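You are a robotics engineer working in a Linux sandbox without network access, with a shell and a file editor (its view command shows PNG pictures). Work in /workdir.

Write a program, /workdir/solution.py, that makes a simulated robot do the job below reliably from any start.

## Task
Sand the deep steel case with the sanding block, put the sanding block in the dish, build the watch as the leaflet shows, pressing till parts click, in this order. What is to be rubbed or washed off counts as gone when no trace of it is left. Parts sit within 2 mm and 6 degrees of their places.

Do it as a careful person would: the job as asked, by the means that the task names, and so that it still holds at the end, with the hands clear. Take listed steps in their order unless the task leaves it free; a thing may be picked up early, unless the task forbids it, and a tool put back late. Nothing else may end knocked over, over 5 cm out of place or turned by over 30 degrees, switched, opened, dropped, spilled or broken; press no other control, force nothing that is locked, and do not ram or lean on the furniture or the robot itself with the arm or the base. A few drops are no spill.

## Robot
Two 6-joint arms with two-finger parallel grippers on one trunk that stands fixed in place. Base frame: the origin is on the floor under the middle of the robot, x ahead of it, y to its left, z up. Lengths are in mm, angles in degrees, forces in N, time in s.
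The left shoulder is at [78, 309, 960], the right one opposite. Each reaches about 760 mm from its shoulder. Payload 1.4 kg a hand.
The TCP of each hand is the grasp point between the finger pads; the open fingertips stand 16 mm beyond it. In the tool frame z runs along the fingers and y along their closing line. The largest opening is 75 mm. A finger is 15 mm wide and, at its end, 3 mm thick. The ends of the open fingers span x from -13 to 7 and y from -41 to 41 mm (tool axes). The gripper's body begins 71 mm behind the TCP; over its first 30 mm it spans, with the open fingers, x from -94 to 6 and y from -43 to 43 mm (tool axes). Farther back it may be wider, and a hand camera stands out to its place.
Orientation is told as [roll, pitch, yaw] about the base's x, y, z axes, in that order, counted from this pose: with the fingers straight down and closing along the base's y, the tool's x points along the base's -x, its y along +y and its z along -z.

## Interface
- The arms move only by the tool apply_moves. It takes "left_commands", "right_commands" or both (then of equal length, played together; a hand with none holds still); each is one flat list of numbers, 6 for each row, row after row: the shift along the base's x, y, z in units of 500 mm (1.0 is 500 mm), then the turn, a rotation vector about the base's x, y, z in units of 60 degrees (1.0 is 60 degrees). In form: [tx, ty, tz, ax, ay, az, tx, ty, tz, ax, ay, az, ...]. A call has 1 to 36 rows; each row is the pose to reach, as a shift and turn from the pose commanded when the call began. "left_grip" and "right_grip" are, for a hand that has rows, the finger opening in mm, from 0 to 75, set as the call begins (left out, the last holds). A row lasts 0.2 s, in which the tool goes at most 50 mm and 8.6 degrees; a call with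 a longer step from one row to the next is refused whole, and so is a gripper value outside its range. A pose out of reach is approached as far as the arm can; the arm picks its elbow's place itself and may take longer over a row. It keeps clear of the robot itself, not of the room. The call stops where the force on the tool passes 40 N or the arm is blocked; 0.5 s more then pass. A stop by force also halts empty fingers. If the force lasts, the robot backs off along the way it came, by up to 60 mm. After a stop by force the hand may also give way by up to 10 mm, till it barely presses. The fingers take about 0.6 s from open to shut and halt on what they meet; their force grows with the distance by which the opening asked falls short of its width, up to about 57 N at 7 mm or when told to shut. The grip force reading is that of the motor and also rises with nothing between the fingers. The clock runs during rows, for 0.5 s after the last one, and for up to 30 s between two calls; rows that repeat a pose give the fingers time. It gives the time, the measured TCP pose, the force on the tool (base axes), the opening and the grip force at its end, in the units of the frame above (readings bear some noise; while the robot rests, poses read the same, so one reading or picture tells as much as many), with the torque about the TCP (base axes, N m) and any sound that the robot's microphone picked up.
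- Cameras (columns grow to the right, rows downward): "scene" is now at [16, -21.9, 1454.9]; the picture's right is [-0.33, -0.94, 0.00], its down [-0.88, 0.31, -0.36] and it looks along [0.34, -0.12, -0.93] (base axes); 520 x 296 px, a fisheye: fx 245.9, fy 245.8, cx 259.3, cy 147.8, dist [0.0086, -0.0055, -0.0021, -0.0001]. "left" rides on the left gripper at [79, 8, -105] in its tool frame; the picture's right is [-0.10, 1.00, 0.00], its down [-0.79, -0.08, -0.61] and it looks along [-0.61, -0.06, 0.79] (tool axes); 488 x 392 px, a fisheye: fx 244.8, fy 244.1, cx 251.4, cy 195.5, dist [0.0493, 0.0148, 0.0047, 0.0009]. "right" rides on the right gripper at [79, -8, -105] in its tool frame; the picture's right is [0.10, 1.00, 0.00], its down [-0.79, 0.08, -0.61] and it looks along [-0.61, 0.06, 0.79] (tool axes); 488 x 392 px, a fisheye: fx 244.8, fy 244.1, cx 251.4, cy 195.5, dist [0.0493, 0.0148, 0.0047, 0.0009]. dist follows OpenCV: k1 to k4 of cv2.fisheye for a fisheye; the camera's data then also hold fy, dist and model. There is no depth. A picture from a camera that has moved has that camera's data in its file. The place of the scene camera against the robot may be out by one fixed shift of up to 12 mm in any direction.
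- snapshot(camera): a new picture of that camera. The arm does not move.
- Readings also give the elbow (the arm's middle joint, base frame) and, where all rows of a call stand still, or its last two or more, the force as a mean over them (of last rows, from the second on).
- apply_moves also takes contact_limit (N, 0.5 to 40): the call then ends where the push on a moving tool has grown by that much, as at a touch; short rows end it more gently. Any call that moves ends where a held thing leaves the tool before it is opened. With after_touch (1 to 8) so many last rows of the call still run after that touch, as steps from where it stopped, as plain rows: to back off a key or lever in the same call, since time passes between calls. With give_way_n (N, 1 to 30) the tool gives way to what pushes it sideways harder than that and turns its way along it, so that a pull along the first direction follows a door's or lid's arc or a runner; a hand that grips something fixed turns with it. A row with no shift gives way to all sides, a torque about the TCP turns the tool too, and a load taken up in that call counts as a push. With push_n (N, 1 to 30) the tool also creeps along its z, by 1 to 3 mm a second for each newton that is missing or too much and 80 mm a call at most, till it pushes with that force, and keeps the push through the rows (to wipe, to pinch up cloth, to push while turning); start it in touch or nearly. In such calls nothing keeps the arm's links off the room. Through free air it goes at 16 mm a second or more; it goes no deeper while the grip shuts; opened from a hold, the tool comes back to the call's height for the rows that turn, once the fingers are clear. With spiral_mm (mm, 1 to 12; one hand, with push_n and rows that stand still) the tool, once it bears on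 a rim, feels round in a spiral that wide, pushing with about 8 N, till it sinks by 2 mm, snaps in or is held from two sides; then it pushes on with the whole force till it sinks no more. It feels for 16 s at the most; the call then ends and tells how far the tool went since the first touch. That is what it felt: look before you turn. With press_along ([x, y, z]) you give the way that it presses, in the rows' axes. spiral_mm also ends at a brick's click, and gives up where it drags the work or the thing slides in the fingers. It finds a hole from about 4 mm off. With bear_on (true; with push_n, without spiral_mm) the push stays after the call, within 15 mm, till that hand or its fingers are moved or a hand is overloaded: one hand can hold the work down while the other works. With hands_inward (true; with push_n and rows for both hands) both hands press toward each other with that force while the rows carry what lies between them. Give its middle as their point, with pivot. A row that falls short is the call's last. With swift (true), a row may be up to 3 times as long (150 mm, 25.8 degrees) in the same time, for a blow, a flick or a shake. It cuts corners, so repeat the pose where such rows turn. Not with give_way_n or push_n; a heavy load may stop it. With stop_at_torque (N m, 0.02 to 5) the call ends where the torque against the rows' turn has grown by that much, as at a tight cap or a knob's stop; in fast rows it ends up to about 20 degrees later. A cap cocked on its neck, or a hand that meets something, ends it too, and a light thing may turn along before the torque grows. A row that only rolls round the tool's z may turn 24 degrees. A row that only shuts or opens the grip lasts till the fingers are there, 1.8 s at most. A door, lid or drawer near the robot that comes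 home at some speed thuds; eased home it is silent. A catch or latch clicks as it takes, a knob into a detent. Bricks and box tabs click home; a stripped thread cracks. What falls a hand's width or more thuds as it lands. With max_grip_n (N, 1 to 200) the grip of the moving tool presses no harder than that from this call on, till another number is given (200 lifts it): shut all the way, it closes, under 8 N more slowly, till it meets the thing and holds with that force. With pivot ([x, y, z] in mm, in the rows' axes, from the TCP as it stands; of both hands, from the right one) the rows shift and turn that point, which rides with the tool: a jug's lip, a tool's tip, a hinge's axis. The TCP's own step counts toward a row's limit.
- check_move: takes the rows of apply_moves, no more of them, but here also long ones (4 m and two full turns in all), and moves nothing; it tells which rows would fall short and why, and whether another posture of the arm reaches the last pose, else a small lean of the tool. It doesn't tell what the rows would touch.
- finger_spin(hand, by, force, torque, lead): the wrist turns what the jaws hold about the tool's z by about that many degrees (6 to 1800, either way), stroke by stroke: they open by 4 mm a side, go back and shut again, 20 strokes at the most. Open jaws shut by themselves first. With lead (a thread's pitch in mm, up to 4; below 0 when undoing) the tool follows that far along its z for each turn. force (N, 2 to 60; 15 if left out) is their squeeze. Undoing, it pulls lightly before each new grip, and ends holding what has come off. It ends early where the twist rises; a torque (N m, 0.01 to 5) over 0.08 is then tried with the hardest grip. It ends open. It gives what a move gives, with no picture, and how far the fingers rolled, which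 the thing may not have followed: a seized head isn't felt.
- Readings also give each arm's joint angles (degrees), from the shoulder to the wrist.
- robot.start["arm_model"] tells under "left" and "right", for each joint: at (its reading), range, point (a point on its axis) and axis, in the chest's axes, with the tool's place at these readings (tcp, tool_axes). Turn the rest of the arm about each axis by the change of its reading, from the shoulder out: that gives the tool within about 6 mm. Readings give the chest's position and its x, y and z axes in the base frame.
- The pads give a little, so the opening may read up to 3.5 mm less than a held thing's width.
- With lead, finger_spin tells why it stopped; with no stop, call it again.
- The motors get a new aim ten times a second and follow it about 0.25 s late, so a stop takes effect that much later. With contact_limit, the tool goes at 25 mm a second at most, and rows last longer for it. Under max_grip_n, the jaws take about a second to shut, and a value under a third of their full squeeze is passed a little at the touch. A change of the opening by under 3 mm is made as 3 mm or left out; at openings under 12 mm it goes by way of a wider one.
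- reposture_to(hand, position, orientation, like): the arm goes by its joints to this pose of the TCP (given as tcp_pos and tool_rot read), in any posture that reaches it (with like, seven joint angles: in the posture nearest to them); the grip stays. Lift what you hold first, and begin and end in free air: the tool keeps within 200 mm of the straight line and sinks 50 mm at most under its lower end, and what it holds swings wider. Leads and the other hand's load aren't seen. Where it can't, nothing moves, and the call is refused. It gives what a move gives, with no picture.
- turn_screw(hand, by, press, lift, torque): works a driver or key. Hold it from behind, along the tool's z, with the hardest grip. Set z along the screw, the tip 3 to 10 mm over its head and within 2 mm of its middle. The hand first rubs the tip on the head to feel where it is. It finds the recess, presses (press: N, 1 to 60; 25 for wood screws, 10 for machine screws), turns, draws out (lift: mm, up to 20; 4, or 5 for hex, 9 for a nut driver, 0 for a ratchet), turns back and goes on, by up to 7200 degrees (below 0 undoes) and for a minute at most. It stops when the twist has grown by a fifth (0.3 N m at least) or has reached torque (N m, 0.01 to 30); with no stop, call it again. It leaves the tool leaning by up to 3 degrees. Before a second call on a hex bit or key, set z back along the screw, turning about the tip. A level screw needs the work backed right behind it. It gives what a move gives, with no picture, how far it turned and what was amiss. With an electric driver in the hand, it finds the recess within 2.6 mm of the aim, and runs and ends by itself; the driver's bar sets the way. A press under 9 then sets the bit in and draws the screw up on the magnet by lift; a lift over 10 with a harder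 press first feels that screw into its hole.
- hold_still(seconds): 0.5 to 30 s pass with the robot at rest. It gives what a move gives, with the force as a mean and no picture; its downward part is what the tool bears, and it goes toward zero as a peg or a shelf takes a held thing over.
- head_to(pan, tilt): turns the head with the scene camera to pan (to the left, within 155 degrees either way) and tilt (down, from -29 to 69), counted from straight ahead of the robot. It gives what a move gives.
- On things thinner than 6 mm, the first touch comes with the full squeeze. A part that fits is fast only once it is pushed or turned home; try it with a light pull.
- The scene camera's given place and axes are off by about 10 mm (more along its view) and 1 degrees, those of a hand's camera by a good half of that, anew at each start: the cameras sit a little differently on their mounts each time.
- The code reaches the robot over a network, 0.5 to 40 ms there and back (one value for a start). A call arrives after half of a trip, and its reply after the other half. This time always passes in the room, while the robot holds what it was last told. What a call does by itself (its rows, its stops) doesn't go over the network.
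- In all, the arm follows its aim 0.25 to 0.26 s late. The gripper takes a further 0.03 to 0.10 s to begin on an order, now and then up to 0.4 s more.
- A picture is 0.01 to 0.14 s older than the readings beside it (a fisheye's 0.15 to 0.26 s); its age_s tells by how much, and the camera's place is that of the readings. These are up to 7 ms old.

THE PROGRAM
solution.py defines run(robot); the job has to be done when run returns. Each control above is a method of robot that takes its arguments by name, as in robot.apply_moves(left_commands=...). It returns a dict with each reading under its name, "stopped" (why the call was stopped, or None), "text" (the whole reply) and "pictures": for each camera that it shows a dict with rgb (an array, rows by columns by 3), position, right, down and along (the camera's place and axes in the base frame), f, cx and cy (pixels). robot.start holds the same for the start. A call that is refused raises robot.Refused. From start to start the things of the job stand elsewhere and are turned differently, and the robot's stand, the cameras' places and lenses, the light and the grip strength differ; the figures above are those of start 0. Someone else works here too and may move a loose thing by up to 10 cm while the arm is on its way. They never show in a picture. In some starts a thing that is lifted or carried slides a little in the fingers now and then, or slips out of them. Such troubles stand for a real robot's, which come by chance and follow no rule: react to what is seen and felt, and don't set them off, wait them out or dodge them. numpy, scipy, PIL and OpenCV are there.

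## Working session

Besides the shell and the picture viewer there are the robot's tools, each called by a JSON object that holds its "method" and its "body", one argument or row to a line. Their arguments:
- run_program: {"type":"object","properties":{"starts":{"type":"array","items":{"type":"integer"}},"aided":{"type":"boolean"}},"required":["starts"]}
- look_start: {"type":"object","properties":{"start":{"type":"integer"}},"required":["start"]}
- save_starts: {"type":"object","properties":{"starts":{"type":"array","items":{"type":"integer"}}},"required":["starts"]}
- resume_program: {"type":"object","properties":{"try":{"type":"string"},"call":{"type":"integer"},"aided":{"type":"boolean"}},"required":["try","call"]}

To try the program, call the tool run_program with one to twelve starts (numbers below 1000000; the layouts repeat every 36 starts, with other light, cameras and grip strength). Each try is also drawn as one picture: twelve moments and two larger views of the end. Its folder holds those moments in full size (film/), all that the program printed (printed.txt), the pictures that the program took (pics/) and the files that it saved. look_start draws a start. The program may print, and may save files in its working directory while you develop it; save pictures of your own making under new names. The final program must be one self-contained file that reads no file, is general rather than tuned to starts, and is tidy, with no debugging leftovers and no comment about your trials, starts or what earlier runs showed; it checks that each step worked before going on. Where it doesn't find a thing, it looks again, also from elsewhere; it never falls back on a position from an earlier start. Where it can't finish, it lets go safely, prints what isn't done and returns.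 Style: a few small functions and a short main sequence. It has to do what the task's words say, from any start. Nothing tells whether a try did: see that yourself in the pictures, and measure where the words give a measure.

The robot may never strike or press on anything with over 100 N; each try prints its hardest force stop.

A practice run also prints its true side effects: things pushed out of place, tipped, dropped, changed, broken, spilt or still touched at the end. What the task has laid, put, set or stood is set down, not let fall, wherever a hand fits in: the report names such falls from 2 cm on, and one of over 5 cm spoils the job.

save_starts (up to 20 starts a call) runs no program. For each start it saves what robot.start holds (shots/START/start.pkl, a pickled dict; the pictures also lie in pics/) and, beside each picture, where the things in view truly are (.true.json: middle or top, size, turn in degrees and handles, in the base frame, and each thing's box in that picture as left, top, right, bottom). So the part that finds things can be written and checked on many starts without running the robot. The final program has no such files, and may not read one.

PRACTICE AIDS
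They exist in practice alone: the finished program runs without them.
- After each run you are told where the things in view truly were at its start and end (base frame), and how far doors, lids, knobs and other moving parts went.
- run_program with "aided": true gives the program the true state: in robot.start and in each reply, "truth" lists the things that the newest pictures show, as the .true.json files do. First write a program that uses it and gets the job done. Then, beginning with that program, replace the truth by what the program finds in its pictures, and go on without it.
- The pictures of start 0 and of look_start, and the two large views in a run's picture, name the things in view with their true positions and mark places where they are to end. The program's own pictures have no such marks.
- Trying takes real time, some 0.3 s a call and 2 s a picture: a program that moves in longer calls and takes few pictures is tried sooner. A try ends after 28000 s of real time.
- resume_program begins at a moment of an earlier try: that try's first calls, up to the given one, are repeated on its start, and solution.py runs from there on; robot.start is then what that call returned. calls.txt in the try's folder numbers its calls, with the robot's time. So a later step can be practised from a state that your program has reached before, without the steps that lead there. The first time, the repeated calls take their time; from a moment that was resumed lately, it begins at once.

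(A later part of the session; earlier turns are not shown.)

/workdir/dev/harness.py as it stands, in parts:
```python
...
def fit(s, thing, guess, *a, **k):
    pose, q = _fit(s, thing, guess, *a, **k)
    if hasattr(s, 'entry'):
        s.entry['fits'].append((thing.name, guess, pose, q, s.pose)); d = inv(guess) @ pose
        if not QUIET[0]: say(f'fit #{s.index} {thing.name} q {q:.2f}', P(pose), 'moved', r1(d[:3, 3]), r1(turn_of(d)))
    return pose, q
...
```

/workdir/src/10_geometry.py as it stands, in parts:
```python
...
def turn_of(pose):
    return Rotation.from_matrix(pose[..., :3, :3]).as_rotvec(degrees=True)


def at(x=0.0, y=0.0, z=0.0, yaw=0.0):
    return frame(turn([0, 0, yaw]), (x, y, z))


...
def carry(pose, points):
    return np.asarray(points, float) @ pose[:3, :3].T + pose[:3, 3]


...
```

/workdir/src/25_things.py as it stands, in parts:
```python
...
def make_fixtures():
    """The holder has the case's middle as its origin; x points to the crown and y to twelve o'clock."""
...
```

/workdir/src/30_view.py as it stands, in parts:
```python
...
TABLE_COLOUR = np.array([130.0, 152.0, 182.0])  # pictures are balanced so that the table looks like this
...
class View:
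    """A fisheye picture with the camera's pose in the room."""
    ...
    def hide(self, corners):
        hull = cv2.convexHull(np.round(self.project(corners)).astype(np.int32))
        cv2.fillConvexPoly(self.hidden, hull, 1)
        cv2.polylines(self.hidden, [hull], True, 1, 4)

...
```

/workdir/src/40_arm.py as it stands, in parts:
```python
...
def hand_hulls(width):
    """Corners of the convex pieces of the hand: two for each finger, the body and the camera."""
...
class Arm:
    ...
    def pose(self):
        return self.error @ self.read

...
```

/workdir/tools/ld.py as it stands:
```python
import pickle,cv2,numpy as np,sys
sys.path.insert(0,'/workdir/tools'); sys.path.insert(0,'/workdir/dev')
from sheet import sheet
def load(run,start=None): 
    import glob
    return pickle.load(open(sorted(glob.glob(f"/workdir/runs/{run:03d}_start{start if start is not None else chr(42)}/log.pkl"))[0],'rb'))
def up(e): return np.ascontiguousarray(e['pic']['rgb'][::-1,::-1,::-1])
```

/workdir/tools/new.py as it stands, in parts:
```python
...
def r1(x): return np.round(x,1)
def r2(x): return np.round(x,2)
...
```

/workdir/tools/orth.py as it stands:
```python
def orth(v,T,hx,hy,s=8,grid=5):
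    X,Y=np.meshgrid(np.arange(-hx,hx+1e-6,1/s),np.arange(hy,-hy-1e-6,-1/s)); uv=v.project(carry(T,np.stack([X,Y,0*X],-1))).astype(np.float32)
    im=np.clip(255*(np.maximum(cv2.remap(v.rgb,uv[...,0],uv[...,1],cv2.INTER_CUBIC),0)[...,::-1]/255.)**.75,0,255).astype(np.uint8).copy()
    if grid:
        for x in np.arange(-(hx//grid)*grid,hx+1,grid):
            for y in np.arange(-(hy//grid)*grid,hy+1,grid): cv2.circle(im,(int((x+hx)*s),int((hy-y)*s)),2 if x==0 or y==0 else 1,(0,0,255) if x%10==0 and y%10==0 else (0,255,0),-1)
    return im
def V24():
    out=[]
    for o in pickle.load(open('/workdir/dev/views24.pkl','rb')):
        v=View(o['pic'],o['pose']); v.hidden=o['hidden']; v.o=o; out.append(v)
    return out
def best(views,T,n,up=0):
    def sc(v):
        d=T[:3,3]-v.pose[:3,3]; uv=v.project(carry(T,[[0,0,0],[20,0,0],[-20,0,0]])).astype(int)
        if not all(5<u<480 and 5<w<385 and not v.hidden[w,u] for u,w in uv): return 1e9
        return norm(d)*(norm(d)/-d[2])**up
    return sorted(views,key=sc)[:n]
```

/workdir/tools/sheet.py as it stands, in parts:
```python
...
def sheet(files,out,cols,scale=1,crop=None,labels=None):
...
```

{"method": "run_program", "body": {
  "starts": [36,37,38,39,40,41,42,43,44,45,46,47],
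  "aided": true
}}

```text
start 36: the program ran to its end; ended at 58 s after 20 calls; force stops 0; side effects: none; picture: runs/015_start36/film.png
truly, at the start (base frame, mm): sanding block middle [484.0, -87.0, 751.0], turned 72.0 degrees; deep steel case middle [572.0, -100.0, 768.0], turned -90.0 degrees; dish top [580.0, -325.0, 744.0], turned -90.0 degrees; movement ring middle [536.0, 113.0, 759.0], turned -104.0 degrees; dial movement middle [519.0, 45.0, 760.0], turned -174.0 degrees; domed watch glass middle [481.0, 127.0, 759.0], turned -104.0 degrees; fluted bezel middle [465.0, 58.0, 760.0], turned -104.0 degrees; buckle strap middle [493.0, -167.0, 742.0], turned -165.0 degrees; tail strap middle [463.0, -286.0, 759.0], turned -111.0 degrees; strap rest middle [442.0, -279.0, 748.0], turned -111.0 degrees; dish middle [580.0, -325.0, 747.0], turned -90.0 degrees; watch parts board middle [500.0, 86.0, 749.0], turned -104.0 degrees; red tin middle [490.0, -545.0, 752.0], turned -80.0 degrees; watch leaflet middle [768.0, -169.0, 873.0], turned -97.0 degrees
truly, at the end (base frame, mm): sanding block middle [484.0, -87.0, 751.0], turned 72.0 degrees; deep steel case middle [572.0, -100.0, 768.0], turned -90.0 degrees; movement ring middle [536.0, 113.0, 759.0], turned -104.0 degrees; dial movement middle [519.0, 45.0, 760.0], turned -174.0 degrees; domed watch glass middle [481.0, 127.0, 759.0], turned -104.0 degrees; fluted bezel middle [465.0, 58.0, 760.0], turned -104.0 degrees; buckle strap middle [493.0, -167.0, 742.0], turned -165.0 degrees; tail strap middle [463.0, -286.0, 759.0], turned -111.0 degrees; strap rest middle [442.0, -279.0, 748.0], turned -111.0 degrees; watch parts board middle [500.0, 86.0, 749.0], turned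 -104.0 degrees
truly, parts that move: parcel box left front ear turns from 90 (shut) to 0 (open) degrees: -0 at the start, -0 to -0 on the way, -0 at the end; parcel box inner wall turns from 90 (shut) to 0 (open) degrees: 0 at the start, 0 to 0 on the way, 0 at the end; parcel box left side turns from 90 (shut) to 0 (open) degrees: 0 at the start, 0 to 0 on the way, 0 at the end; parcel box wall top turns from 90 (shut) to 0 (open) degrees: -0 at the start, -0 to -0 on the way, -0 at the end

start 37: the program ran to its end; ended at 58 s after 20 calls; force stops 0; side effects: none; picture: runs/015_start37/film.png
truly, at the start (base frame, mm): sanding block middle [537.0, 124.0, 751.0], turned 71.0 degrees; deep steel case middle [422.0, -100.0, 768.0], turned -90.0 degrees; dish top [430.0, -325.0, 744.0], turned -90.0 degrees; movement ring middle [319.0, 76.0, 759.0], turned -81.0 degrees; dial movement middle [330.0, 7.0, 760.0], turned -151.0 degrees; domed watch glass middle [264.0, 67.0, 759.0], turned -81.0 degrees; fluted bezel middle [274.0, -2.0, 760.0], turned -81.0 degrees; buckle strap middle [259.0, -229.0, 759.0], turned -101.0 degrees; tail strap middle [314.0, -246.0, 759.0], turned -89.0 degrees; watch parts board middle [297.0, 37.0, 749.0], turned -81.0 degrees; strap rest middle [292.0, -247.0, 748.0], turned -89.0 degrees; dish middle [430.0, -325.0, 747.0], turned -90.0 degrees; watch leaflet middle [659.0, -138.0, 873.0], turned -86.0 degrees; red tin middle [340.0, -545.0, 752.0], turned -80.0 degrees; strap carton middle [460.0, -550.0, 749.0], turned -6.0 degrees
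truly, at the end (base frame, mm): sanding block middle [537.0, 124.0, 751.0], turned 71.0 degrees; deep steel case middle [422.0, -100.0, 768.0], turned -90.0 degrees; dish top [430.0, -325.0, 744.0], turned -90.0 degrees; movement ring middle [319.0, 76.0, 759.0], turned -81.0 degrees; dial movement middle [330.0, 7.0, 760.0], turned -151.0 degrees; domed watch glass middle [264.0, 67.0, 759.0], turned -81.0 degrees; fluted bezel middle [274.0, -2.0, 760.0], turned -81.0 degrees; buckle strap middle [259.0, -229.0, 759.0], turned -101.0 degrees; tail strap middle [314.0, -246.0, 759.0], turned -89.0 degrees; watch parts board middle [297.0, 37.0, 749.0], turned -81.0 degrees; strap rest middle [292.0, -247.0, 748.0], turned -89.0 degrees; dish middle [430.0, -325.0, 747.0], turned -90.0 degrees; watch leaflet middle [659.0, -138.0, 873.0], turned -86.0 degrees
truly, parts that move: parcel box left front ear turns from 90 (shut) to 0 (open) degrees: -0 at the start, -0 to -0 on the way, -0 at the end; parcel box left side turns from 90 (shut) to 0 (open) degrees: 0 at the start, 0 to 0 on the way, 0 at the end; parcel box inner wall turns from 90 (shut) to 0 (open) degrees: 0 at the start, 0 to 0 on the way, 0 at the end

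start 38: the program ran to its end; ended at 62 s after 20 calls; force stops 0; side effects: none; picture: runs/015_start38/film.png
truly, at the start (base frame, mm): sanding block middle [527.0, 132.0, 751.0], turned -154.0 degrees; deep steel case middle [522.0, 0.0, 768.0], turned -90.0 degrees; dish top [530.0, -225.0, 744.0], turned -90.0 degrees; movement ring middle [427.0, 187.0, 759.0], turned -83.0 degrees; dial movement middle [435.0, 118.0, 760.0], turned -153.0 degrees; domed watch glass middle [371.0, 181.0, 759.0], turned -83.0 degrees; fluted bezel middle [379.0, 111.0, 760.0], turned -83.0 degrees; buckle strap middle [348.0, -33.0, 742.0], turned 80.0 degrees; tail strap middle [428.0, -255.0, 759.0], turned -87.0 degrees; strap rest middle [406.0, -257.0, 748.0], turned -87.0 degrees; watch parts board middle [403.0, 149.0, 749.0], turned -83.0 degrees; dish middle [530.0, -225.0, 747.0], turned -90.0 degrees
truly, at the end (base frame, mm): sanding block middle [527.0, 132.0, 751.0], turned -154.0 degrees; deep steel case middle [522.0, 0.0, 768.0], turned -90.0 degrees; dish top [530.0, -225.0, 744.0], turned -90.0 degrees; movement ring middle [427.0, 187.0, 759.0], turned -83.0 degrees; dial movement middle [435.0, 118.0, 760.0], turned -153.0 degrees; domed watch glass middle [371.0, 181.0, 759.0], turned -83.0 degrees; fluted bezel middle [379.0, 111.0, 760.0], turned -83.0 degrees; buckle strap middle [348.0, -33.0, 742.0], turned 80.0 degrees; tail strap middle [428.0, -255.0, 759.0], turned -87.0 degrees; strap rest middle [406.0, -257.0, 748.0], turned -87.0 degrees; watch parts board middle [403.0, 149.0, 749.0], turned -83.0 degrees; dish middle [530.0, -225.0, 747.0], turned -90.0 degrees; watch leaflet middle [710.0, -68.0, 873.0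], turned -95.0 degrees; red tin middle [440.0, -445.0, 752.0], turned -80.0 degrees
truly, parts that move: parcel box left front ear turns from 90 (shut) to 0 (open) degrees: -0 at the start, -0 to -0 on the way, -0 at the end; parcel box left side turns from 90 (shut) to 0 (open) degrees: 0 at the start, 0 to 0 on the way, 0 at the end; parcel box inner wall turns from 90 (shut) to 0 (open) degrees: 0 at the start, 0 to 0 on the way, 0 at the end; parcel box wall top turns from 90 (shut) to 0 (open) degrees: -0 at the start, -0 to -0 on the way, -0 at the end; parcel box front wall turns from 90 (shut) to 0 (open) degrees: -0 at the start, -0 to -0 on the way, -0 at the end

start 39: the program ran to its end; ended at 62 s after 20 calls; force stops 0; side effects: none; picture: runs/015_start39/film.png
truly, at the start (base frame, mm): sanding block middle [475.0, 43.0, 751.0], turned 116.0 degrees; deep steel case middle [572.0, 50.0, 768.0], turned -90.0 degrees; dish top [567.0, -165.0, 744.0], turned 16.0 degrees; movement ring middle [564.0, 275.0, 759.0], turned -88.0 degrees; dial movement middle [567.0, 205.0, 760.0], turned -158.0 degrees; fluted bezel middle [511.0, 203.0, 760.0], turned -88.0 degrees; buckle strap middle [451.0, -238.0, 747.0], turned -69.0 degrees; tail strap middle [457.0, -152.0, 759.0], turned -77.0 degrees; strap rest middle [436.0, -158.0, 748.0], turned -77.0 degrees; dish middle [567.0, -165.0, 747.0], turned 16.0 degrees; red tin middle [490.0, -395.0, 752.0], turned -80.0 degrees
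truly, at the end (base frame, mm): sanding block middle [475.0, 43.0, 751.0], turned 116.0 degrees; deep steel case middle [572.0, 50.0, 768.0], turned -90.0 degrees; dish top [567.0, -165.0, 744.0], turned 16.0 degrees; movement ring middle [564.0, 275.0, 759.0], turned -88.0 degrees; dial movement middle [567.0, 205.0, 760.0], turned -158.0 degrees; domed watch glass middle [508.0, 273.0, 759.0], turned -88.0 degrees; fluted bezel middle [511.0, 203.0, 760.0], turned -88.0 degrees; buckle strap middle [451.0, -238.0, 747.0], turned -69.0 degrees; tail strap middle [457.0, -152.0, 759.0], turned -77.0 degrees; strap rest middle [436.0, -158.0, 748.0], turned -77.0 degrees; dish middle [567.0, -165.0, 747.0], turned 16.0 degrees; red tin middle [490.0, -395.0, 752.0], turned -80.0 degrees; watch parts board middle [538.0, 239.0, 749.0], turned -88.0 degrees
truly, parts that move: parcel box left front ear turns from 90 (shut) to 0 (open) degrees: -0 at the start, -0 to -0 on the way, -0 at the end; parcel box inner wall turns from 90 (shut) to 0 (open) degrees: 0 at the start, 0 to 0 on the way, 0 at the end; parcel box wall top turns from 90 (shut) to 0 (open) degrees: -0 at the start, -0 to -0 on the way, -0 at the end; parcel box front wall turns from 90 (shut) to 0 (open) degrees: -0 at the start, -0 to -0 on the way, -0 at the end; parcel box left side turns from 90 (shut) to 0 (open) degrees: 0 at the start, 0 to 0 on the way, 0 at the end; parcel box left back ear turns from 90 (shut) to 0 (open) degrees: 0 at the start, 0 to 0 on the way, 0 at the end

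start 40: the program ran to its end; ended at 56 s after 19 calls; force stops 0; side effects: none; picture: runs/015_start40/film.png
truly, at the start (base frame, mm): sanding block middle [355.0, -197.0, 751.0], turned -165.0 degrees; deep steel case middle [522.0, -100.0, 768.0], turned -90.0 degrees; dish top [530.0, -325.0, 744.0], turned -90.0 degrees; movement ring middle [444.0, 130.0, 759.0], turned -93.0 degrees; dial movement middle [440.0, 61.0, 760.0], turned -163.0 degrees; domed watch glass middle [388.0, 133.0, 759.0], turned -93.0 degrees; fluted bezel middle [384.0, 63.0, 760.0], turned -93.0 degrees; buckle strap middle [355.0, -288.0, 753.0], turned 7.0 degrees; tail strap middle [428.0, -305.0, 759.0], turned -90.0 degrees; strap rest middle [406.0, -306.0, 748.0], turned -90.0 degrees; dish middle [530.0, -325.0, 747.0], turned -90.0 degrees; red tin middle [440.0, -545.0, 752.0], turned -80.0 degrees; watch leaflet middle [701.0, -178.0, 873.0], turned -89.0 degrees; watch parts board middle [414.0, 97.0, 749.0], turned -93.0 degrees
truly, at the end (base frame, mm): sanding block middle [355.0, -197.0, 751.0], turned -165.0 degrees; deep steel case middle [522.0, -100.0, 768.0], turned -90.0 degrees; dish top [530.0, -325.0, 744.0], turned -90.0 degrees; movement ring middle [444.0, 130.0, 759.0], turned -93.0 degrees; dial movement middle [440.0, 61.0, 760.0], turned -163.0 degrees; domed watch glass middle [388.0, 133.0, 759.0], turned -93.0 degrees; fluted bezel middle [384.0, 63.0, 760.0], turned -93.0 degrees; buckle strap middle [355.0, -288.0, 753.0], turned 7.0 degrees; tail strap middle [428.0, -305.0, 759.0], turned -90.0 degrees; watch parts board middle [414.0, 97.0, 749.0], turned -93.0 degrees; strap rest middle [406.0, -306.0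, 748.0], turned -90.0 degrees; dish middle [530.0, -325.0, 747.0], turned -90.0 degrees; watch leaflet middle [701.0, -178.0, 873.0], turned -89.0 degrees
truly, parts that move: parcel box left front ear turns from 90 (shut) to 0 (open) degrees: -0 at the start, -0 to -0 on the way, -0 at the end; parcel box left side turns from 90 (shut) to 0 (open) degrees: 0 at the start, 0 to 0 on the way, 0 at the end; parcel box inner wall turns from 90 (shut) to 0 (open) degrees: 0 at the start, 0 to 0 on the way, 0 at the end

start 41: the program ran to its end; ended at 59 s after 20 calls; force stops 0; side effects: none; picture: runs/015_start41/film.png
truly, at the start (base frame, mm): sanding block middle [347.0, -32.0, 751.0], turned -97.0 degrees; deep steel case middle [422.0, -50.0, 768.0], turned -90.0 degrees; dish top [420.0, -249.0, 744.0], turned 4.0 degrees; movement ring middle [406.0, 166.0, 759.0], turned -76.0 degrees; dial movement middle [423.0, 98.0, 760.0], turned -146.0 degrees; domed watch glass middle [352.0, 153.0, 759.0], turned -76.0 degrees; fluted bezel middle [369.0, 85.0, 760.0], turned -76.0 degrees; buckle strap middle [247.0, -89.0, 742.0], turned 179.0 degrees; tail strap middle [312.0, -166.0, 759.0], turned -94.0 degrees; strap rest middle [290.0, -166.0, 748.0], turned -94.0 degrees; dish middle [420.0, -249.0, 747.0], turned 4.0 degrees; watch leaflet middle [643.0, -121.0, 873.0], turned -80.0 degrees; red tin middle [340.0, -495.0, 752.0], turned -80.0 degrees; watch parts board middle [387.0, 125.0, 749.0], turned -76.0 degrees; strap carton middle [460.0, -500.0, 749.0], turned -6.0 degrees
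truly, at the end (base frame, mm): sanding block middle [347.0, -32.0, 751.0], turned -97.0 degrees; deep steel case middle [422.0, -50.0, 768.0], turned -90.0 degrees; dish top [420.0, -249.0, 744.0], turned 4.0 degrees; movement ring middle [406.0, 166.0, 759.0], turned -76.0 degrees; dial movement middle [423.0, 98.0, 760.0], turned -146.0 degrees; domed watch glass middle [352.0, 153.0, 759.0], turned -76.0 degrees; fluted bezel middle [369.0, 85.0, 760.0], turned -76.0 degrees; buckle strap middle [247.0, -89.0, 742.0], turned 179.0 degrees; tail strap middle [312.0, -166.0, 759.0], turned -94.0 degrees; strap rest middle [290.0, -166.0, 748.0], turned -94.0 degrees; dish middle [420.0, -249.0, 747.0], turned 4.0 degrees; watch parts board middle [387.0, 125.0, 749.0], turned -76.0 degrees; watch leaflet middle [643.0, -121.0, 873.0], turned -80.0 degrees; red tin middle [340.0, -495.0, 752.0], turned -80.0 degrees
truly, parts that move: parcel box left front ear turns from 90 (shut) to 0 (open) degrees: -0 at the start, -0 to -0 on the way, -0 at the end; parcel box left side turns from 90 (shut) to 0 (open) degrees: 0 at the start, 0 to 0 on the way, 0 at the end; parcel box inner wall turns from 90 (shut) to 0 (open) degrees: 0 at the start, 0 to 0 on the way, 0 at the end; parcel box left back ear turns from 90 (shut) to 0 (open) degrees: 0 at the start, 0 to 0 on the way, 0 at the end

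start 42: the program ran to its end; ended at 57 s after 20 calls; force stops 0; side effects: none; picture: runs/015_start42/film.png
truly, at the start (base frame, mm): sanding block middle [354.0, 69.0, 751.0], turned 73.0 degrees; deep steel case middle [422.0, 100.0, 768.0], turned -90.0 degrees; dish top [430.0, -125.0, 744.0], turned -90.0 degrees; movement ring middle [401.0, 319.0, 759.0], turned -122.0 degrees; dial movement middle [363.0, 259.0, 760.0], turned 168.0 degrees; domed watch glass middle [353.0, 349.0, 759.0], turned -122.0 degrees; fluted bezel middle [316.0, 289.0, 760.0], turned -122.0 degrees; buckle strap middle [237.0, -81.0, 748.0], turned 96.0 degrees; tail strap middle [322.0, -92.0, 759.0], turned -122.0 degrees; strap rest middle [303.0, -81.0, 748.0], turned -122.0 degrees; watch parts board middle [358.0, 304.0, 749.0], turned -122.0 degrees; dish middle [430.0, -125.0, 747.0], turned -90.0 degrees; red tin middle [340.0, -345.0, 752.0], turned -80.0 degrees; watch leaflet middle [629.0, 94.0, 873.0], turned -80.0 degrees; strap carton middle [460.0, -350.0, 749.0], turned -6.0 degrees
truly, at the end (base frame, mm): sanding block middle [354.0, 69.0, 751.0], turned 73.0 degrees; deep steel case middle [422.0, 100.0, 768.0], turned -90.0 degrees; dish top [430.0, -125.0, 744.0], turned -90.0 degrees; movement ring middle [401.0, 319.0, 759.0], turned -122.0 degrees; dial movement middle [363.0, 259.0, 760.0], turned 168.0 degrees; domed watch glass middle [353.0, 349.0, 759.0], turned -122.0 degrees; fluted bezel middle [316.0, 289.0, 760.0], turned -122.0 degrees; buckle strap middle [237.0, -81.0, 748.0], turned 96.0 degrees; tail strap middle [322.0, -92.0, 759.0], turned -122.0 degrees; strap rest middle [303.0, -81.0, 748.0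], turned -122.0 degrees; dish middle [430.0, -125.0, 747.0], turned -90.0 degrees; watch parts board middle [358.0, 304.0, 749.0], turned -122.0 degrees; red tin middle [340.0, -345.0, 752.0], turned -80.0 degrees; strap carton middle [460.0, -350.0, 749.0], turned -6.0 degrees; watch leaflet middle [629.0, 94.0, 873.0], turned -80.0 degrees; parcel box left front ear middle [318.0, -442.0, 741.0], turned to -0.0 degrees (shut 90.0, open 0.0)
truly, parts that move: parcel box left front ear turns from 90 (shut) to 0 (open) degrees: -0 at the start, -0 to -0 on the way, -0 at the end; parcel box left side turns from 90 (shut) to 0 (open) degrees: 0 at the start, 0 to 0 on the way, 0 at the end; parcel box inner wall turns from 90 (shut) to 0 (open) degrees: 0 at the start, 0 to 0 on the way, 0 at the end; parcel box wall top turns from 90 (shut) to 0 (open) degrees: -0 at the start, -0 to -0 on the way, -0 at the end; parcel box front wall turns from 90 (shut) to 0 (open) degrees: -0 at the start, -0 to -0 on the way, -0 at the end; parcel box left back ear turns from 90 (shut) to 0 (open) degrees: 0 at the start, 0 to 0 on the way, 0 at the end

start 43: the program ran to its end; ended at 58 s after 19 calls; force stops 0; side effects: none; picture: runs/015_start43/film.png
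truly, at the start (base frame, mm): sanding block middle [433.0, -191.0, 751.0], turned -21.0 degrees; deep steel case middle [522.0, -100.0, 768.0], turned -90.0 degrees; dish top [530.0, -325.0, 744.0], turned -90.0 degrees; movement ring middle [413.0, 41.0, 759.0], turned -90.0 degrees; dial movement middle [413.0, -29.0, 760.0], turned -160.0 degrees; domed watch glass middle [357.0, 41.0, 759.0], turned -90.0 degrees; fluted bezel middle [357.0, -29.0, 760.0], turned -90.0 degrees; buckle strap middle [339.0, -326.0, 742.0], turned -86.0 degrees; tail strap middle [440.0, -309.0, 759.0], turned -81.0 degrees; strap rest middle [418.0, -313.0, 748.0], turned -81.0 degrees; watch parts board middle [385.0, 6.0, 749.0], turned -90.0 degrees; dish middle [530.0, -325.0, 747.0], turned -90.0 degrees; red tin middle [440.0, -545.0, 752.0], turned -80.0 degrees; watch leaflet middle [710.0, -113.0, 873.0], turned -91.0 degrees; strap carton middle [560.0, -550.0, 749.0], turned -6.0 degrees
truly, at the end (base frame, mm): sanding block middle [433.0, -191.0, 751.0], turned -21.0 degrees; deep steel case middle [522.0, -100.0, 768.0], turned -90.0 degrees; dish top [530.0, -325.0, 744.0], turned -90.0 degrees; movement ring middle [413.0, 41.0, 759.0], turned -90.0 degrees; dial movement middle [413.0, -29.0, 760.0], turned -160.0 degrees; domed watch glass middle [357.0, 41.0, 759.0], turned -90.0 degrees; fluted bezel middle [357.0, -29.0, 760.0], turned -90.0 degrees; buckle strap middle [339.0, -326.0, 742.0], turned -86.0 degrees; tail strap middle [440.0, -309.0, 759.0], turned -81.0 degrees; watch parts board middle [385.0, 6.0, 749.0], turned -90.0 degrees; strap rest middle [418.0, -313.0, 748.0], turned -81.0 degrees; dish middle [530.0, -325.0, 747.0], turned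 -90.0 degrees; watch leaflet middle [710.0, -113.0, 873.0], turned -91.0 degrees
truly, parts that move: parcel box left front ear turns from 90 (shut) to 0 (open) degrees: -0 at the start, -0 to -0 on the way, -0 at the end; parcel box left side turns from 90 (shut) to 0 (open) degrees: 0 at the start, 0 to 0 on the way, 0 at the end; parcel box inner wall turns from 90 (shut) to 0 (open) degrees: 0 at the start, 0 to 0 on the way, 0 at the end

start 44: the program ran to its end; ended at 59 s after 20 calls; force stops 0; side effects: none; picture: runs/015_start44/film.png
truly, at the start (base frame, mm): sanding block middle [316.0, -62.0, 751.0], turned -97.0 degrees; deep steel case middle [472.0, -50.0, 768.0], turned -90.0 degrees; dish top [465.0, -259.0, 744.0], turned 71.0 degrees; movement ring middle [410.0, 213.0, 759.0], turned -88.0 degrees; dial movement middle [413.0, 143.0, 760.0], turned -158.0 degrees; domed watch glass middle [354.0, 211.0, 759.0], turned -88.0 degrees; fluted bezel middle [357.0, 141.0, 760.0], turned -88.0 degrees; buckle strap middle [383.0, -67.0, 742.0], turned -80.0 degrees; tail strap middle [355.0, -251.0, 759.0], turned -83.0 degrees; strap rest middle [334.0, -255.0, 748.0], turned -83.0 degrees; dish middle [465.0, -259.0, 747.0], turned 71.0 degrees; watch parts board middle [383.0, 177.0, 749.0], turned -88.0 degrees; red tin middle [390.0, -495.0, 752.0], turned -80.0 degrees; watch leaflet middle [704.0, -110.0, 873.0], turned -88.0 degrees
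truly, at the end (base frame, mm): sanding block middle [316.0, -62.0, 751.0], turned -97.0 degrees; deep steel case middle [472.0, -50.0, 768.0], turned -90.0 degrees; dish top [465.0, -259.0, 744.0], turned 71.0 degrees; movement ring middle [410.0, 213.0, 759.0], turned -88.0 degrees; dial movement middle [413.0, 143.0, 760.0], turned -158.0 degrees; domed watch glass middle [354.0, 211.0, 759.0], turned -88.0 degrees; fluted bezel middle [357.0, 141.0, 760.0], turned -88.0 degrees; buckle strap middle [383.0, -67.0, 742.0], turned -80.0 degrees; tail strap middle [355.0, -251.0, 759.0], turned -83.0 degrees; strap rest middle [334.0, -255.0, 748.0], turned -83.0 degrees; dish middle [465.0, -259.0, 747.0], turned 71.0 degrees; watch parts board middle [383.0, 177.0, 749.0], turned -88.0 degrees; watch leaflet middle [704.0, -110.0, 873.0], turned -88.0 degrees
truly, parts that move: parcel box left front ear turns from 90 (shut) to 0 (open) degrees: -0 at the start, -0 to -0 on the way, -0 at the end; parcel box left side turns from 90 (shut) to 0 (open) degrees: 0 at the start, 0 to 0 on the way, 0 at the end; parcel box inner wall turns from 90 (shut) to 0 (open) degrees: 0 at the start, 0 to 0 on the way, 0 at the end

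start 45: the program ran to its end; ended at 60 s after 20 calls; force stops 0; side effects: none; picture: runs/015_start45/film.png
truly, at the start (base frame, mm): sanding block middle [366.0, 152.0, 751.0], turned -59.0 degrees; deep steel case middle [472.0, 50.0, 768.0], turned -90.0 degrees; dish top [480.0, -175.0, 744.0], turned -90.0 degrees; movement ring middle [398.0, 317.0, 759.0], turned -75.0 degrees; dial movement middle [417.0, 250.0, 760.0], turned -145.0 degrees; domed watch glass middle [344.0, 302.0, 759.0], turned -75.0 degrees; fluted bezel middle [363.0, 235.0, 760.0], turned -75.0 degrees; buckle strap middle [427.0, -200.0, 742.0], turned 97.0 degrees; tail strap middle [362.0, -67.0, 759.0], turned -111.0 degrees; strap rest middle [341.0, -61.0, 748.0], turned -111.0 degrees; watch parts board middle [380.0, 276.0, 749.0], turned -75.0 degrees; dish middle [480.0, -175.0, 747.0], turned -90.0 degrees; watch leaflet middle [663.0, -36.0, 873.0], turned -94.0 degrees; red tin middle [390.0, -395.0, 752.0], turned -80.0 degrees
truly, at the end (base frame, mm): sanding block middle [366.0, 152.0, 751.0], turned -59.0 degrees; deep steel case middle [472.0, 50.0, 768.0], turned -90.0 degrees; dish top [480.0, -175.0, 744.0], turned -90.0 degrees; movement ring middle [398.0, 317.0, 759.0], turned -75.0 degrees; dial movement middle [417.0, 250.0, 760.0], turned -145.0 degrees; domed watch glass middle [344.0, 302.0, 759.0], turned -75.0 degrees; fluted bezel middle [363.0, 235.0, 760.0], turned -75.0 degrees; buckle strap middle [427.0, -200.0, 742.0], turned 97.0 degrees; tail strap middle [362.0, -67.0, 759.0], turned -111.0 degrees; strap rest middle [341.0, -61.0, 748.0], turned -111.0 degrees; dish middle [480.0, -175.0, 747.0], turned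 -90.0 degrees; watch parts board middle [380.0, 276.0, 749.0], turned -75.0 degrees; red tin middle [390.0, -395.0, 752.0], turned -80.0 degrees; watch leaflet middle [663.0, -36.0, 873.0], turned -94.0 degrees; strap carton middle [510.0, -400.0, 749.0], turned -6.0 degrees
truly, parts that move: parcel box left front ear turns from 90 (shut) to 0 (open) degrees: -0 at the start, -0 to -0 on the way, -0 at the end; parcel box left side turns from 90 (shut) to 0 (open) degrees: 0 at the start, 0 to 0 on the way, 0 at the end; parcel box inner wall turns from 90 (shut) to 0 (open) degrees: 0 at the start, 0 to 0 on the way, 0 at the end; parcel box wall top turns from 90 (shut) to 0 (open) degrees: -0 at the start, -0 to -0 on the way, -0 at the end; parcel box front wall turns from 90 (shut) to 0 (open) degrees: -0 at the start, -0 to -0 on the way, -0 at the end

start 46: the program ran to its end; ended at 58 s after 20 calls; force stops 0; side effects: none; picture: runs/015_start46/film.png
truly, at the start (base frame, mm): sanding block middle [356.0, -46.0, 751.0], turned -24.0 degrees; deep steel case middle [472.0, -50.0, 768.0], turned -90.0 degrees; dish top [480.0, -275.0, 744.0], turned -90.0 degrees; movement ring middle [391.0, 200.0, 759.0], turned -58.0 degrees; dial movement middle [428.0, 140.0, 760.0], turned -128.0 degrees; domed watch glass middle [343.0, 170.0, 759.0], turned -58.0 degrees; fluted bezel middle [380.0, 111.0, 760.0], turned -58.0 degrees; buckle strap middle [330.0, -105.0, 750.0], turned 5.0 degrees; tail strap middle [391.0, -152.0, 759.0], turned -82.0 degrees; strap rest middle [369.0, -156.0, 748.0], turned -82.0 degrees; watch parts board middle [386.0, 155.0, 749.0], turned -58.0 degrees; dish middle [480.0, -275.0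, 747.0], turned -90.0 degrees; red tin middle [390.0, -495.0, 752.0], turned -80.0 degrees; watch leaflet middle [718.0, -167.0, 873.0], turned -95.0 degrees
truly, at the end (base frame, mm): sanding block middle [356.0, -46.0, 751.0], turned -24.0 degrees; deep steel case middle [472.0, -50.0, 768.0], turned -90.0 degrees; dish top [480.0, -275.0, 744.0], turned -90.0 degrees; movement ring middle [391.0, 200.0, 759.0], turned -58.0 degrees; dial movement middle [428.0, 140.0, 760.0], turned -128.0 degrees; domed watch glass middle [343.0, 170.0, 759.0], turned -58.0 degrees; fluted bezel middle [380.0, 111.0, 760.0], turned -58.0 degrees; buckle strap middle [330.0, -105.0, 750.0], turned 5.0 degrees; tail strap middle [391.0, -152.0, 759.0], turned -82.0 degrees; strap rest middle [369.0, -156.0, 748.0], turned -82.0 degrees; watch parts board middle [386.0, 155.0, 749.0], turned -58.0 degrees; dish middle [480.0, -275.0, 747.0], turned -90.0 degrees
truly, parts that move: parcel box left front ear turns from 90 (shut) to 0 (open) degrees: -0 at the start, -0 to -0 on the way, -0 at the end; parcel box left side turns from 90 (shut) to 0 (open) degrees: 0 at the start, 0 to 0 on the way, 0 at the end; parcel box inner wall turns from 90 (shut) to 0 (open) degrees: 0 at the start, 0 to 0 on the way, 0 at the end; parcel box wall top turns from 90 (shut) to 0 (open) degrees: -0 at the start, -0 to -0 on the way, -0 at the end

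start 47: the program ran to its end; ended at 60 s after 20 calls; force stops 0; side effects: none; picture: runs/015_start47/film.png
truly, at the start (base frame, mm): sanding block middle [579.0, -115.0, 751.0], turned 168.0 degrees; deep steel case middle [522.0, -50.0, 768.0], turned -90.0 degrees; dish top [530.0, -275.0, 744.0], turned -90.0 degrees; movement ring middle [548.0, 212.0, 759.0], turned -89.0 degrees; dial movement middle [550.0, 142.0, 760.0], turned -159.0 degrees; domed watch glass middle [492.0, 211.0, 759.0], turned -89.0 degrees; fluted bezel middle [494.0, 141.0, 760.0], turned -89.0 degrees; buckle strap middle [367.0, -204.0, 759.0], turned -69.0 degrees; tail strap middle [404.0, -238.0, 759.0], turned -102.0 degrees; strap rest middle [382.0, -234.0, 748.0], turned -102.0 degrees; dish middle [530.0, -275.0, 747.0], turned -90.0 degrees; watch parts board middle [521.0, 176.0, 749.0], turned -89.0 degrees
truly, at the end (base frame, mm): sanding block middle [579.0, -115.0, 751.0], turned 168.0 degrees; deep steel case middle [522.0, -50.0, 768.0], turned -90.0 degrees; dish top [530.0, -275.0, 744.0], turned -90.0 degrees; movement ring middle [548.0, 212.0, 759.0], turned -89.0 degrees; dial movement middle [550.0, 142.0, 760.0], turned -159.0 degrees; fluted bezel middle [494.0, 141.0, 760.0], turned -89.0 degrees; buckle strap middle [367.0, -204.0, 759.0], turned -69.0 degrees; tail strap middle [404.0, -238.0, 759.0], turned -102.0 degrees; strap rest middle [382.0, -234.0, 748.0], turned -102.0 degrees; dish middle [530.0, -275.0, 747.0], turned -90.0 degrees; watch parts board middle [521.0, 176.0, 749.0], turned -89.0 degrees
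truly, parts that move: parcel box left front ear turns from 90 (shut) to 0 (open) degrees: -0 at the start, -0 to -0 on the way, -0 at the end; parcel box left side turns from 90 (shut) to 0 (open) degrees: 0 at the start, 0 to 0 on the way, 0 at the end; parcel box inner wall turns from 90 (shut) to 0 (open) degrees: 0 at the start, 0 to 0 on the way, 0 at the end; parcel box wall top turns from 90 (shut) to 0 (open) degrees: -0 at the start, -0 to -0 on the way, -0 at the end
```

```bash
cd /workdir; cat runs/015_start36/log.txt; python3 -c "
exec(open('tools/new.py').read())
L=load(15,40); sheet([e['pic']['rgb'][::-1,::-1,::-1] for e in L],'v/a.png',4,1)
"
```

```text
  13.9  left [ 0.4 -0.6 -1.1] [-0.2   0.3   0.13]
  17.9  left [ 0.6  1.  -1.3] [-0.  -0.2  0.1]
  23.2  left [ 0.4  0.6 -2.2] [ 0.4  -0.    0.16]
  27.4  left [-1.2 -1.   0.7] [-0.2  -0.1   0.23]
  44.2  right [ 0.9  0.6 -0.4] [-0.1  -0.1  -0.08]
  48.0  right [ 1.9  0.5 -1.9] [-0.1  -0.3  -0.11]
  53.3  right [ 0.1  0.8 -0.2] [-0.2  -0.2  -0.03]
  57.5  right [-0.7  0.7  2.1] [ 0.3   0.   -0.05]
  57.5  END cpu 0.616366171
```

View /workdir/v/a.png

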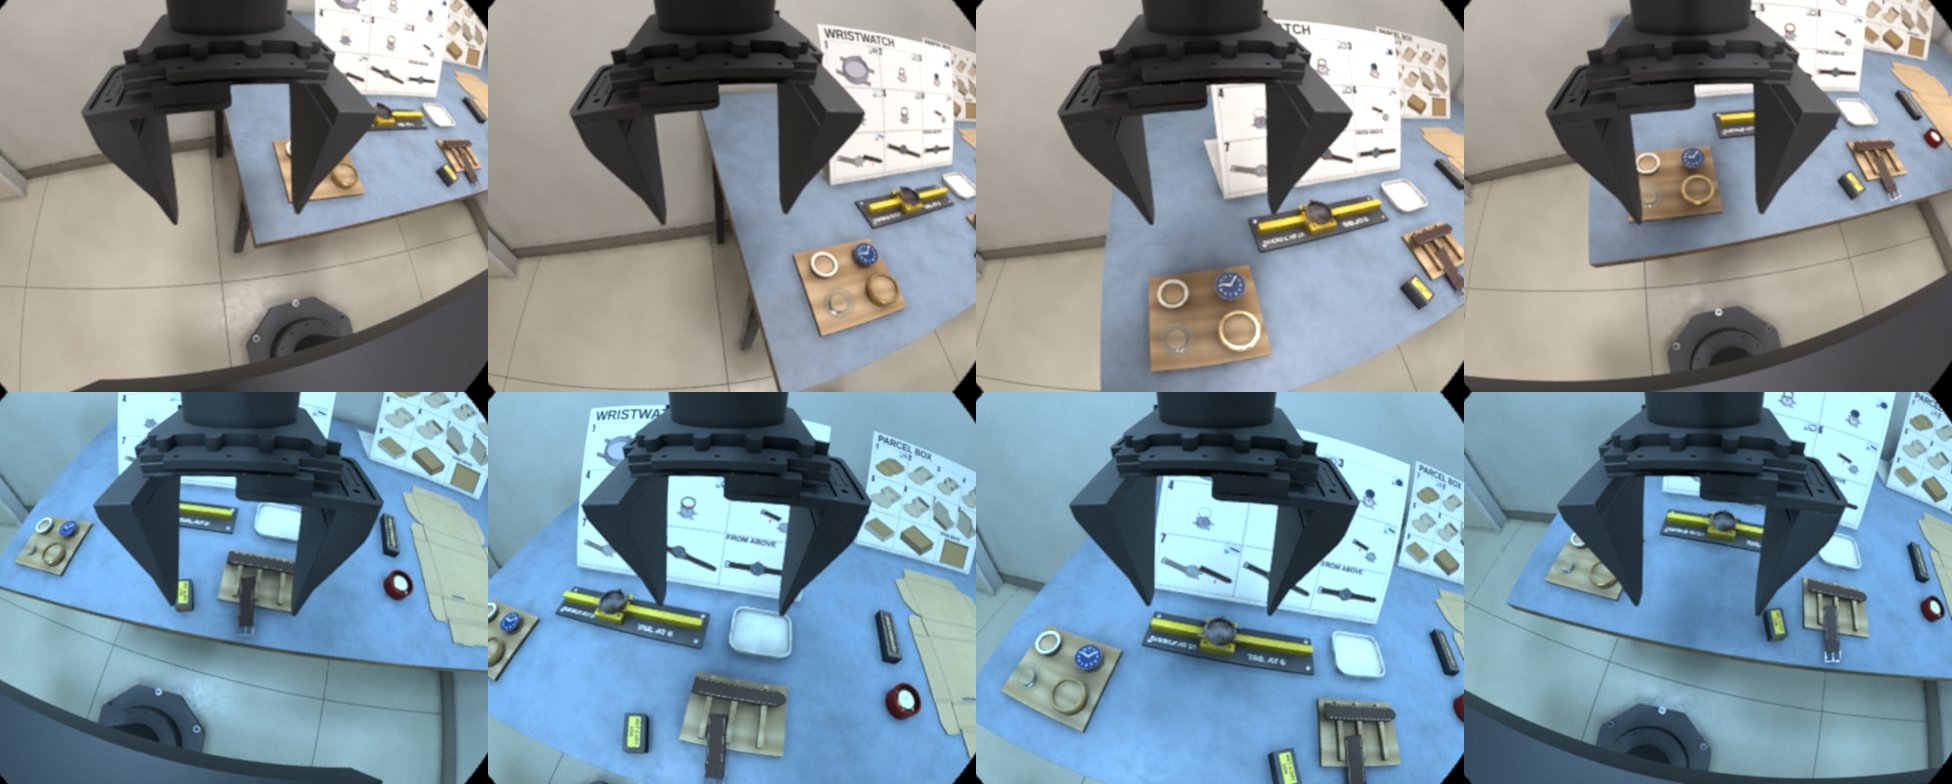

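```bash
cd /workdir; cat >> tools/new.py <<'E'
NAMES={'holder':'deep steel case','case':'deep steel case','parts board':'watch parts board','dial':'dial movement','glass':'domed watch glass','bezel':'fluted bezel'}
def true_pose(name,T):
    t=T.get(NAMES.get(name,name))
    if t is None or 'centre' not in t: return None
    x,y,z=t['centre']; yaw=t.get('yaw',0); foot=t['foot_top_z'][0]
    if name=='holder': return at(x-2.2,y,740,0)
    if name=='case': return at(x,y,761.7,yaw+90)@at(-2.2)
    if name=='tail strap': return at(x,y,z-1.8,yaw)@at(-56.7)
    if name=='buckle strap': return at(x,y,z-2,yaw+180)@at(-42.7)
    if name=='dial': return at(x,y,foot,yaw+90)
    return at(x,y,foot,yaw)
def merged(L):
    T={}
    for e in L: T.update(e['truth'])
    return T
def view_of(e,pose=None,balance=None):
    v=View(e['pic'],e['pose'] if pose is None else pose,e['balance'] if balance is None else balance); v.e=e
    for hull in hand_hulls(e['width'])[:-1]: v.hide(carry(v.pose@inv(e['mount']),hull))
    return v
E
cat > dev/s1.py <<'E'
exec(open('/workdir/tools/new.py').read())
def gain(pics):
    c=np.vstack([p['rgb'][:200:2,::2].reshape(-1,3) for p in pics]).astype(float); c=c[c.sum(1)>150]; b=(c[:,2]-c[:,0])/c.sum(1)
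    return TABLE_COLOUR/np.median(c[b>np.percentile(b,80)],0)
holder,case,*_=make_fixtures()
OUT=[]
for n in range(36,48):
    L=load(15,n); T=merged(L); H=true_pose('holder',T); case.pose=true_pose('case',T)
    for side in ('left','right'):
        E=[e for e in L if e['side']==side]; g=gain([e['pic'] for e in E]); V=[view_of(e,balance=g) for e in E]
        fits=[max((v.fit(holder,H@at(dx,dy),(15,15,10,2,2,3),(16,10,6,4,3,2),[case]) for dx,dy in ((0,0),(15,0),(-15,0),(0,15),(0,-15))),key=lambda f:f[1]) for v in V]
        k=int(np.argmax([f[1] for f in fits])); err=H@inv(fits[k][0])
        print(n,side,r2(g),r2([f[1] for f in fits]),r1(fits[k][0][:3,3]-H[:3,3]),r1(turn_of(err)),[r1((err@f[0])[:3,3]-H[:3,3]) for f in fits if f[1]>.6])
        for e in E: e['pose']=err@e['pose']; e['balance']=g; e['T']=T; e['n']=n; OUT.append(e)
pickle.dump(OUT,open('dev/survey15.pkl','wb'))
E
python3 dev/s1.py
```

```text
36 left [0.8  0.86 0.93] [0.43 0.8  0.86 0.  ] [-10.1   2.4   4. ] [ 1.1 -2.3 -3.2] [array([ 16.9, -11.9,   7.4]), array([0., 0., 0.])]
36 right [0.9  0.92 0.94] [0.07 0.82 0.91 0.59] [-8.7 -2.5 -9.5] [ 0.7 -2.7 -2.1] [array([-7.4,  5.5, -1.2]), array([ 0.,  0., -0.])]
37 left [0.9  0.96 1.05] [0.52 0.71 0.86 0.96] [  3.6   8.3 -15.5] [-1.6 -0.6 -0.2] [array([ 2. , -1.5,  0.8]), array([ 1.4, -4.1,  3.3]), array([ 0.,  0., -0.])]
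37 right [0.96 1.02 1.13] [0.95 0.89 0.93 0.94] [-11.6  -4.7 -12.8] [ 1.4 -2.3 -0.4] [array([0., 0., 0.]), array([ 5.3, -0.4,  2.6]), array([ 8.6, -5.8, 10.4]), array([ 6.7, -7.6,  9.8])]
38 left [1.01 1.01 1.03] [0.83 0.89 0.92 0.42] [  0.1 -23.7  10.2] [1.9 2.1 3.4] [array([-6.7, 11.5,  3.3]), array([-4.3, 12.2, -1.9]), array([ 0., -0.,  0.])]
38 right [0.88 0.89 0.91] [0.21 0.89 0.94 0.68] [ 3.6 -3.5 -3.3] [ 1.8  0.4 -0.5] [array([ -4.9,  -2.1, -10.4]), array([-0.,  0.,  0.]), array([-5.6,  3.4,  4. ])]
39 left [1.15 1.13 1.12] [0.03 0.94 0.93 0.  ] [ 5.5  0.2 -3.2] [-0.9  1.   0.2] [array([ 0., -0.,  0.]), array([-1. , -8.2,  7.1])]
39 right [0.88 0.93 0.94] [0.17 0.56 0.84 0.  ] [-0.  26.5  5.8] [-2.5  0.2  1.4] [array([-0., -0.,  0.])]
40 left [0.85 0.9  0.96] [0.29 0.27 0.87 0.15] [21.9  2.4 -2.4] [ 0.9  0.1 -5. ] [array([ 0., -0., -0.])]
40 right [1.19 0.93 0.83] [0.14 0.79 0.92 0.78] [-3.7 17.2 -5.5] [-4.4 -0.6  3.7] [array([22.8, -0.1, 13.8]), array([0., 0., 0.]), array([ -7.8, -14.1,  -2.7])]
41 left [0.89 0.99 1.1 ] [0.9  0.83 0.9  0.93] [  7.3 -11.   -3.2] [-1.6  1.9 -1. ] [array([ -2.1,  12.9, -10.3]), array([ 5. , 14.1, -5.1]), array([3.6, 4.4, 0.1]), array([-0., -0., -0.])]
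41 right [0.96 1.06 1.18] [0.77 0.81 0.77 0.85] [ 2.9 16.8 -0.3] [-1.5  1.   1.7] [array([10.4, -4.2,  0.7]), array([ 12.9, -10.8,   1.1]), array([5.1, 0.5, 1.3]), array([0., 0., 0.])]
42 left [0.82 0.87 0.95] [0.89 0.93 0.92 0.9 ] [-4.6 -0.9 -6.9] [0.4 1.4 2.9] [array([-3.9, -8.8,  2.8]), array([0., 0., 0.]), array([ 6.2, -2.5,  4.7]), array([  1.4, -11.4,   4.4])]
42 right [0.8  0.85 0.92] [0.67 0.86 0.83 0.76] [ -1.7   5.8 -11.3] [-1.9 -1.3  0.6] [array([-2.6, -4.2, -9.6]), array([0., 0., 0.]), array([ -2.1, -13.4,  -1.1]), array([  1.7, -16.4, -13.2])]
43 left [0.77 0.8  0.85] [0.5  0.32 0.29 0.11] [26.6  3.7  3.9] [-0.3  0.9 -1.3] []
43 right [0.78 0.81 0.85] [0.14 0.9  0.92 0.55] [ 3.6 10.5 -1.6] [-0.4  0.4 -1.7] [array([-4.3, -7.9, -0.3]), array([0., 0., 0.])]
44 left [0.89 0.91 0.95] [0.9  0.96 0.94 0.89] [  3.2   0.1 -10.2] [-0.9  1.4  0.8] [array([-7.5, -3.9, -1. ]), array([ 0., -0.,  0.]), array([ 1.8, -6.4,  8.4]), array([-5.1, -8.2, 13. ])]
44 right [0.94 0.99 1.04] [0.8  0.93 0.94 0.91] [-1.2 -8.8 -5.2] [ 1.4 -0.6  1.2] [array([ -3. ,  -0.7, -11.3]), array([ 2.4,  3.4, -5.8]), array([0., 0., 0.]), array([-3.7, -5.4,  0.5])]
45 left [0.73 0.79 0.87] [0.59 0.9  0.95 0.83] [-5.4 -3.3 -3. ] [ 0.4 -0.9  4.1] [array([-9.8, -1.5, -2.7]), array([-0.,  0.,  0.]), array([ -4.6, -12.2,  -0.8])]
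45 right [0.96 1.01 1.12] [0.7  0.77 0.94 0.98] [-20.9  11.3  -0.9] [-2.1 -3.1 -1.2] [array([ 6.7, -0.2,  8.1]), array([ 3. , -2.5,  8.2]), array([ 3.7, -5.4,  4. ]), array([0., 0., 0.])]
46 left [0.82 0.85 0.92] [0.9  0.96 0.93 0.95] [-2.3  0.  -9.1] [-0.6  0.6  1.3] [array([-5.9, -4.4,  2.5]), array([-0.,  0.,  0.]), array([ 3.9, -5.4,  6.5]), array([  0.6, -15.2,   5.1])]
46 right [0.96 0.99 1.08] [0.97 0.93 0.95 0.91] [ -3.6  -9.6 -17.2] [ 1.7 -1.5  0.9] [array([-0.,  0.,  0.]), array([7. , 3.2, 6.9]), array([ 3. ,  0.1, 13.2]), array([-1.7, -5.5, 14.9])]
47 left [0.92 0.94 1.01] [0.98 0.93 0.91 0.12] [ 5.1  1.  -8.2] [-0.9 -0.3 -0.7] [array([ 0.,  0., -0.]), array([5.8, 1.1, 3.6]), array([ 0.9, -5.2,  8.4])]
47 right [0.96 1.01 1.08] [0.08 0.85 0.9  0.71] [ 2.4 15.   3.4] [-2.   0.8  0.7] [array([ 7.1, -9.2,  5.3]), array([0., 0., 0.]), array([-5.7, -3.4, -1.6])]
```

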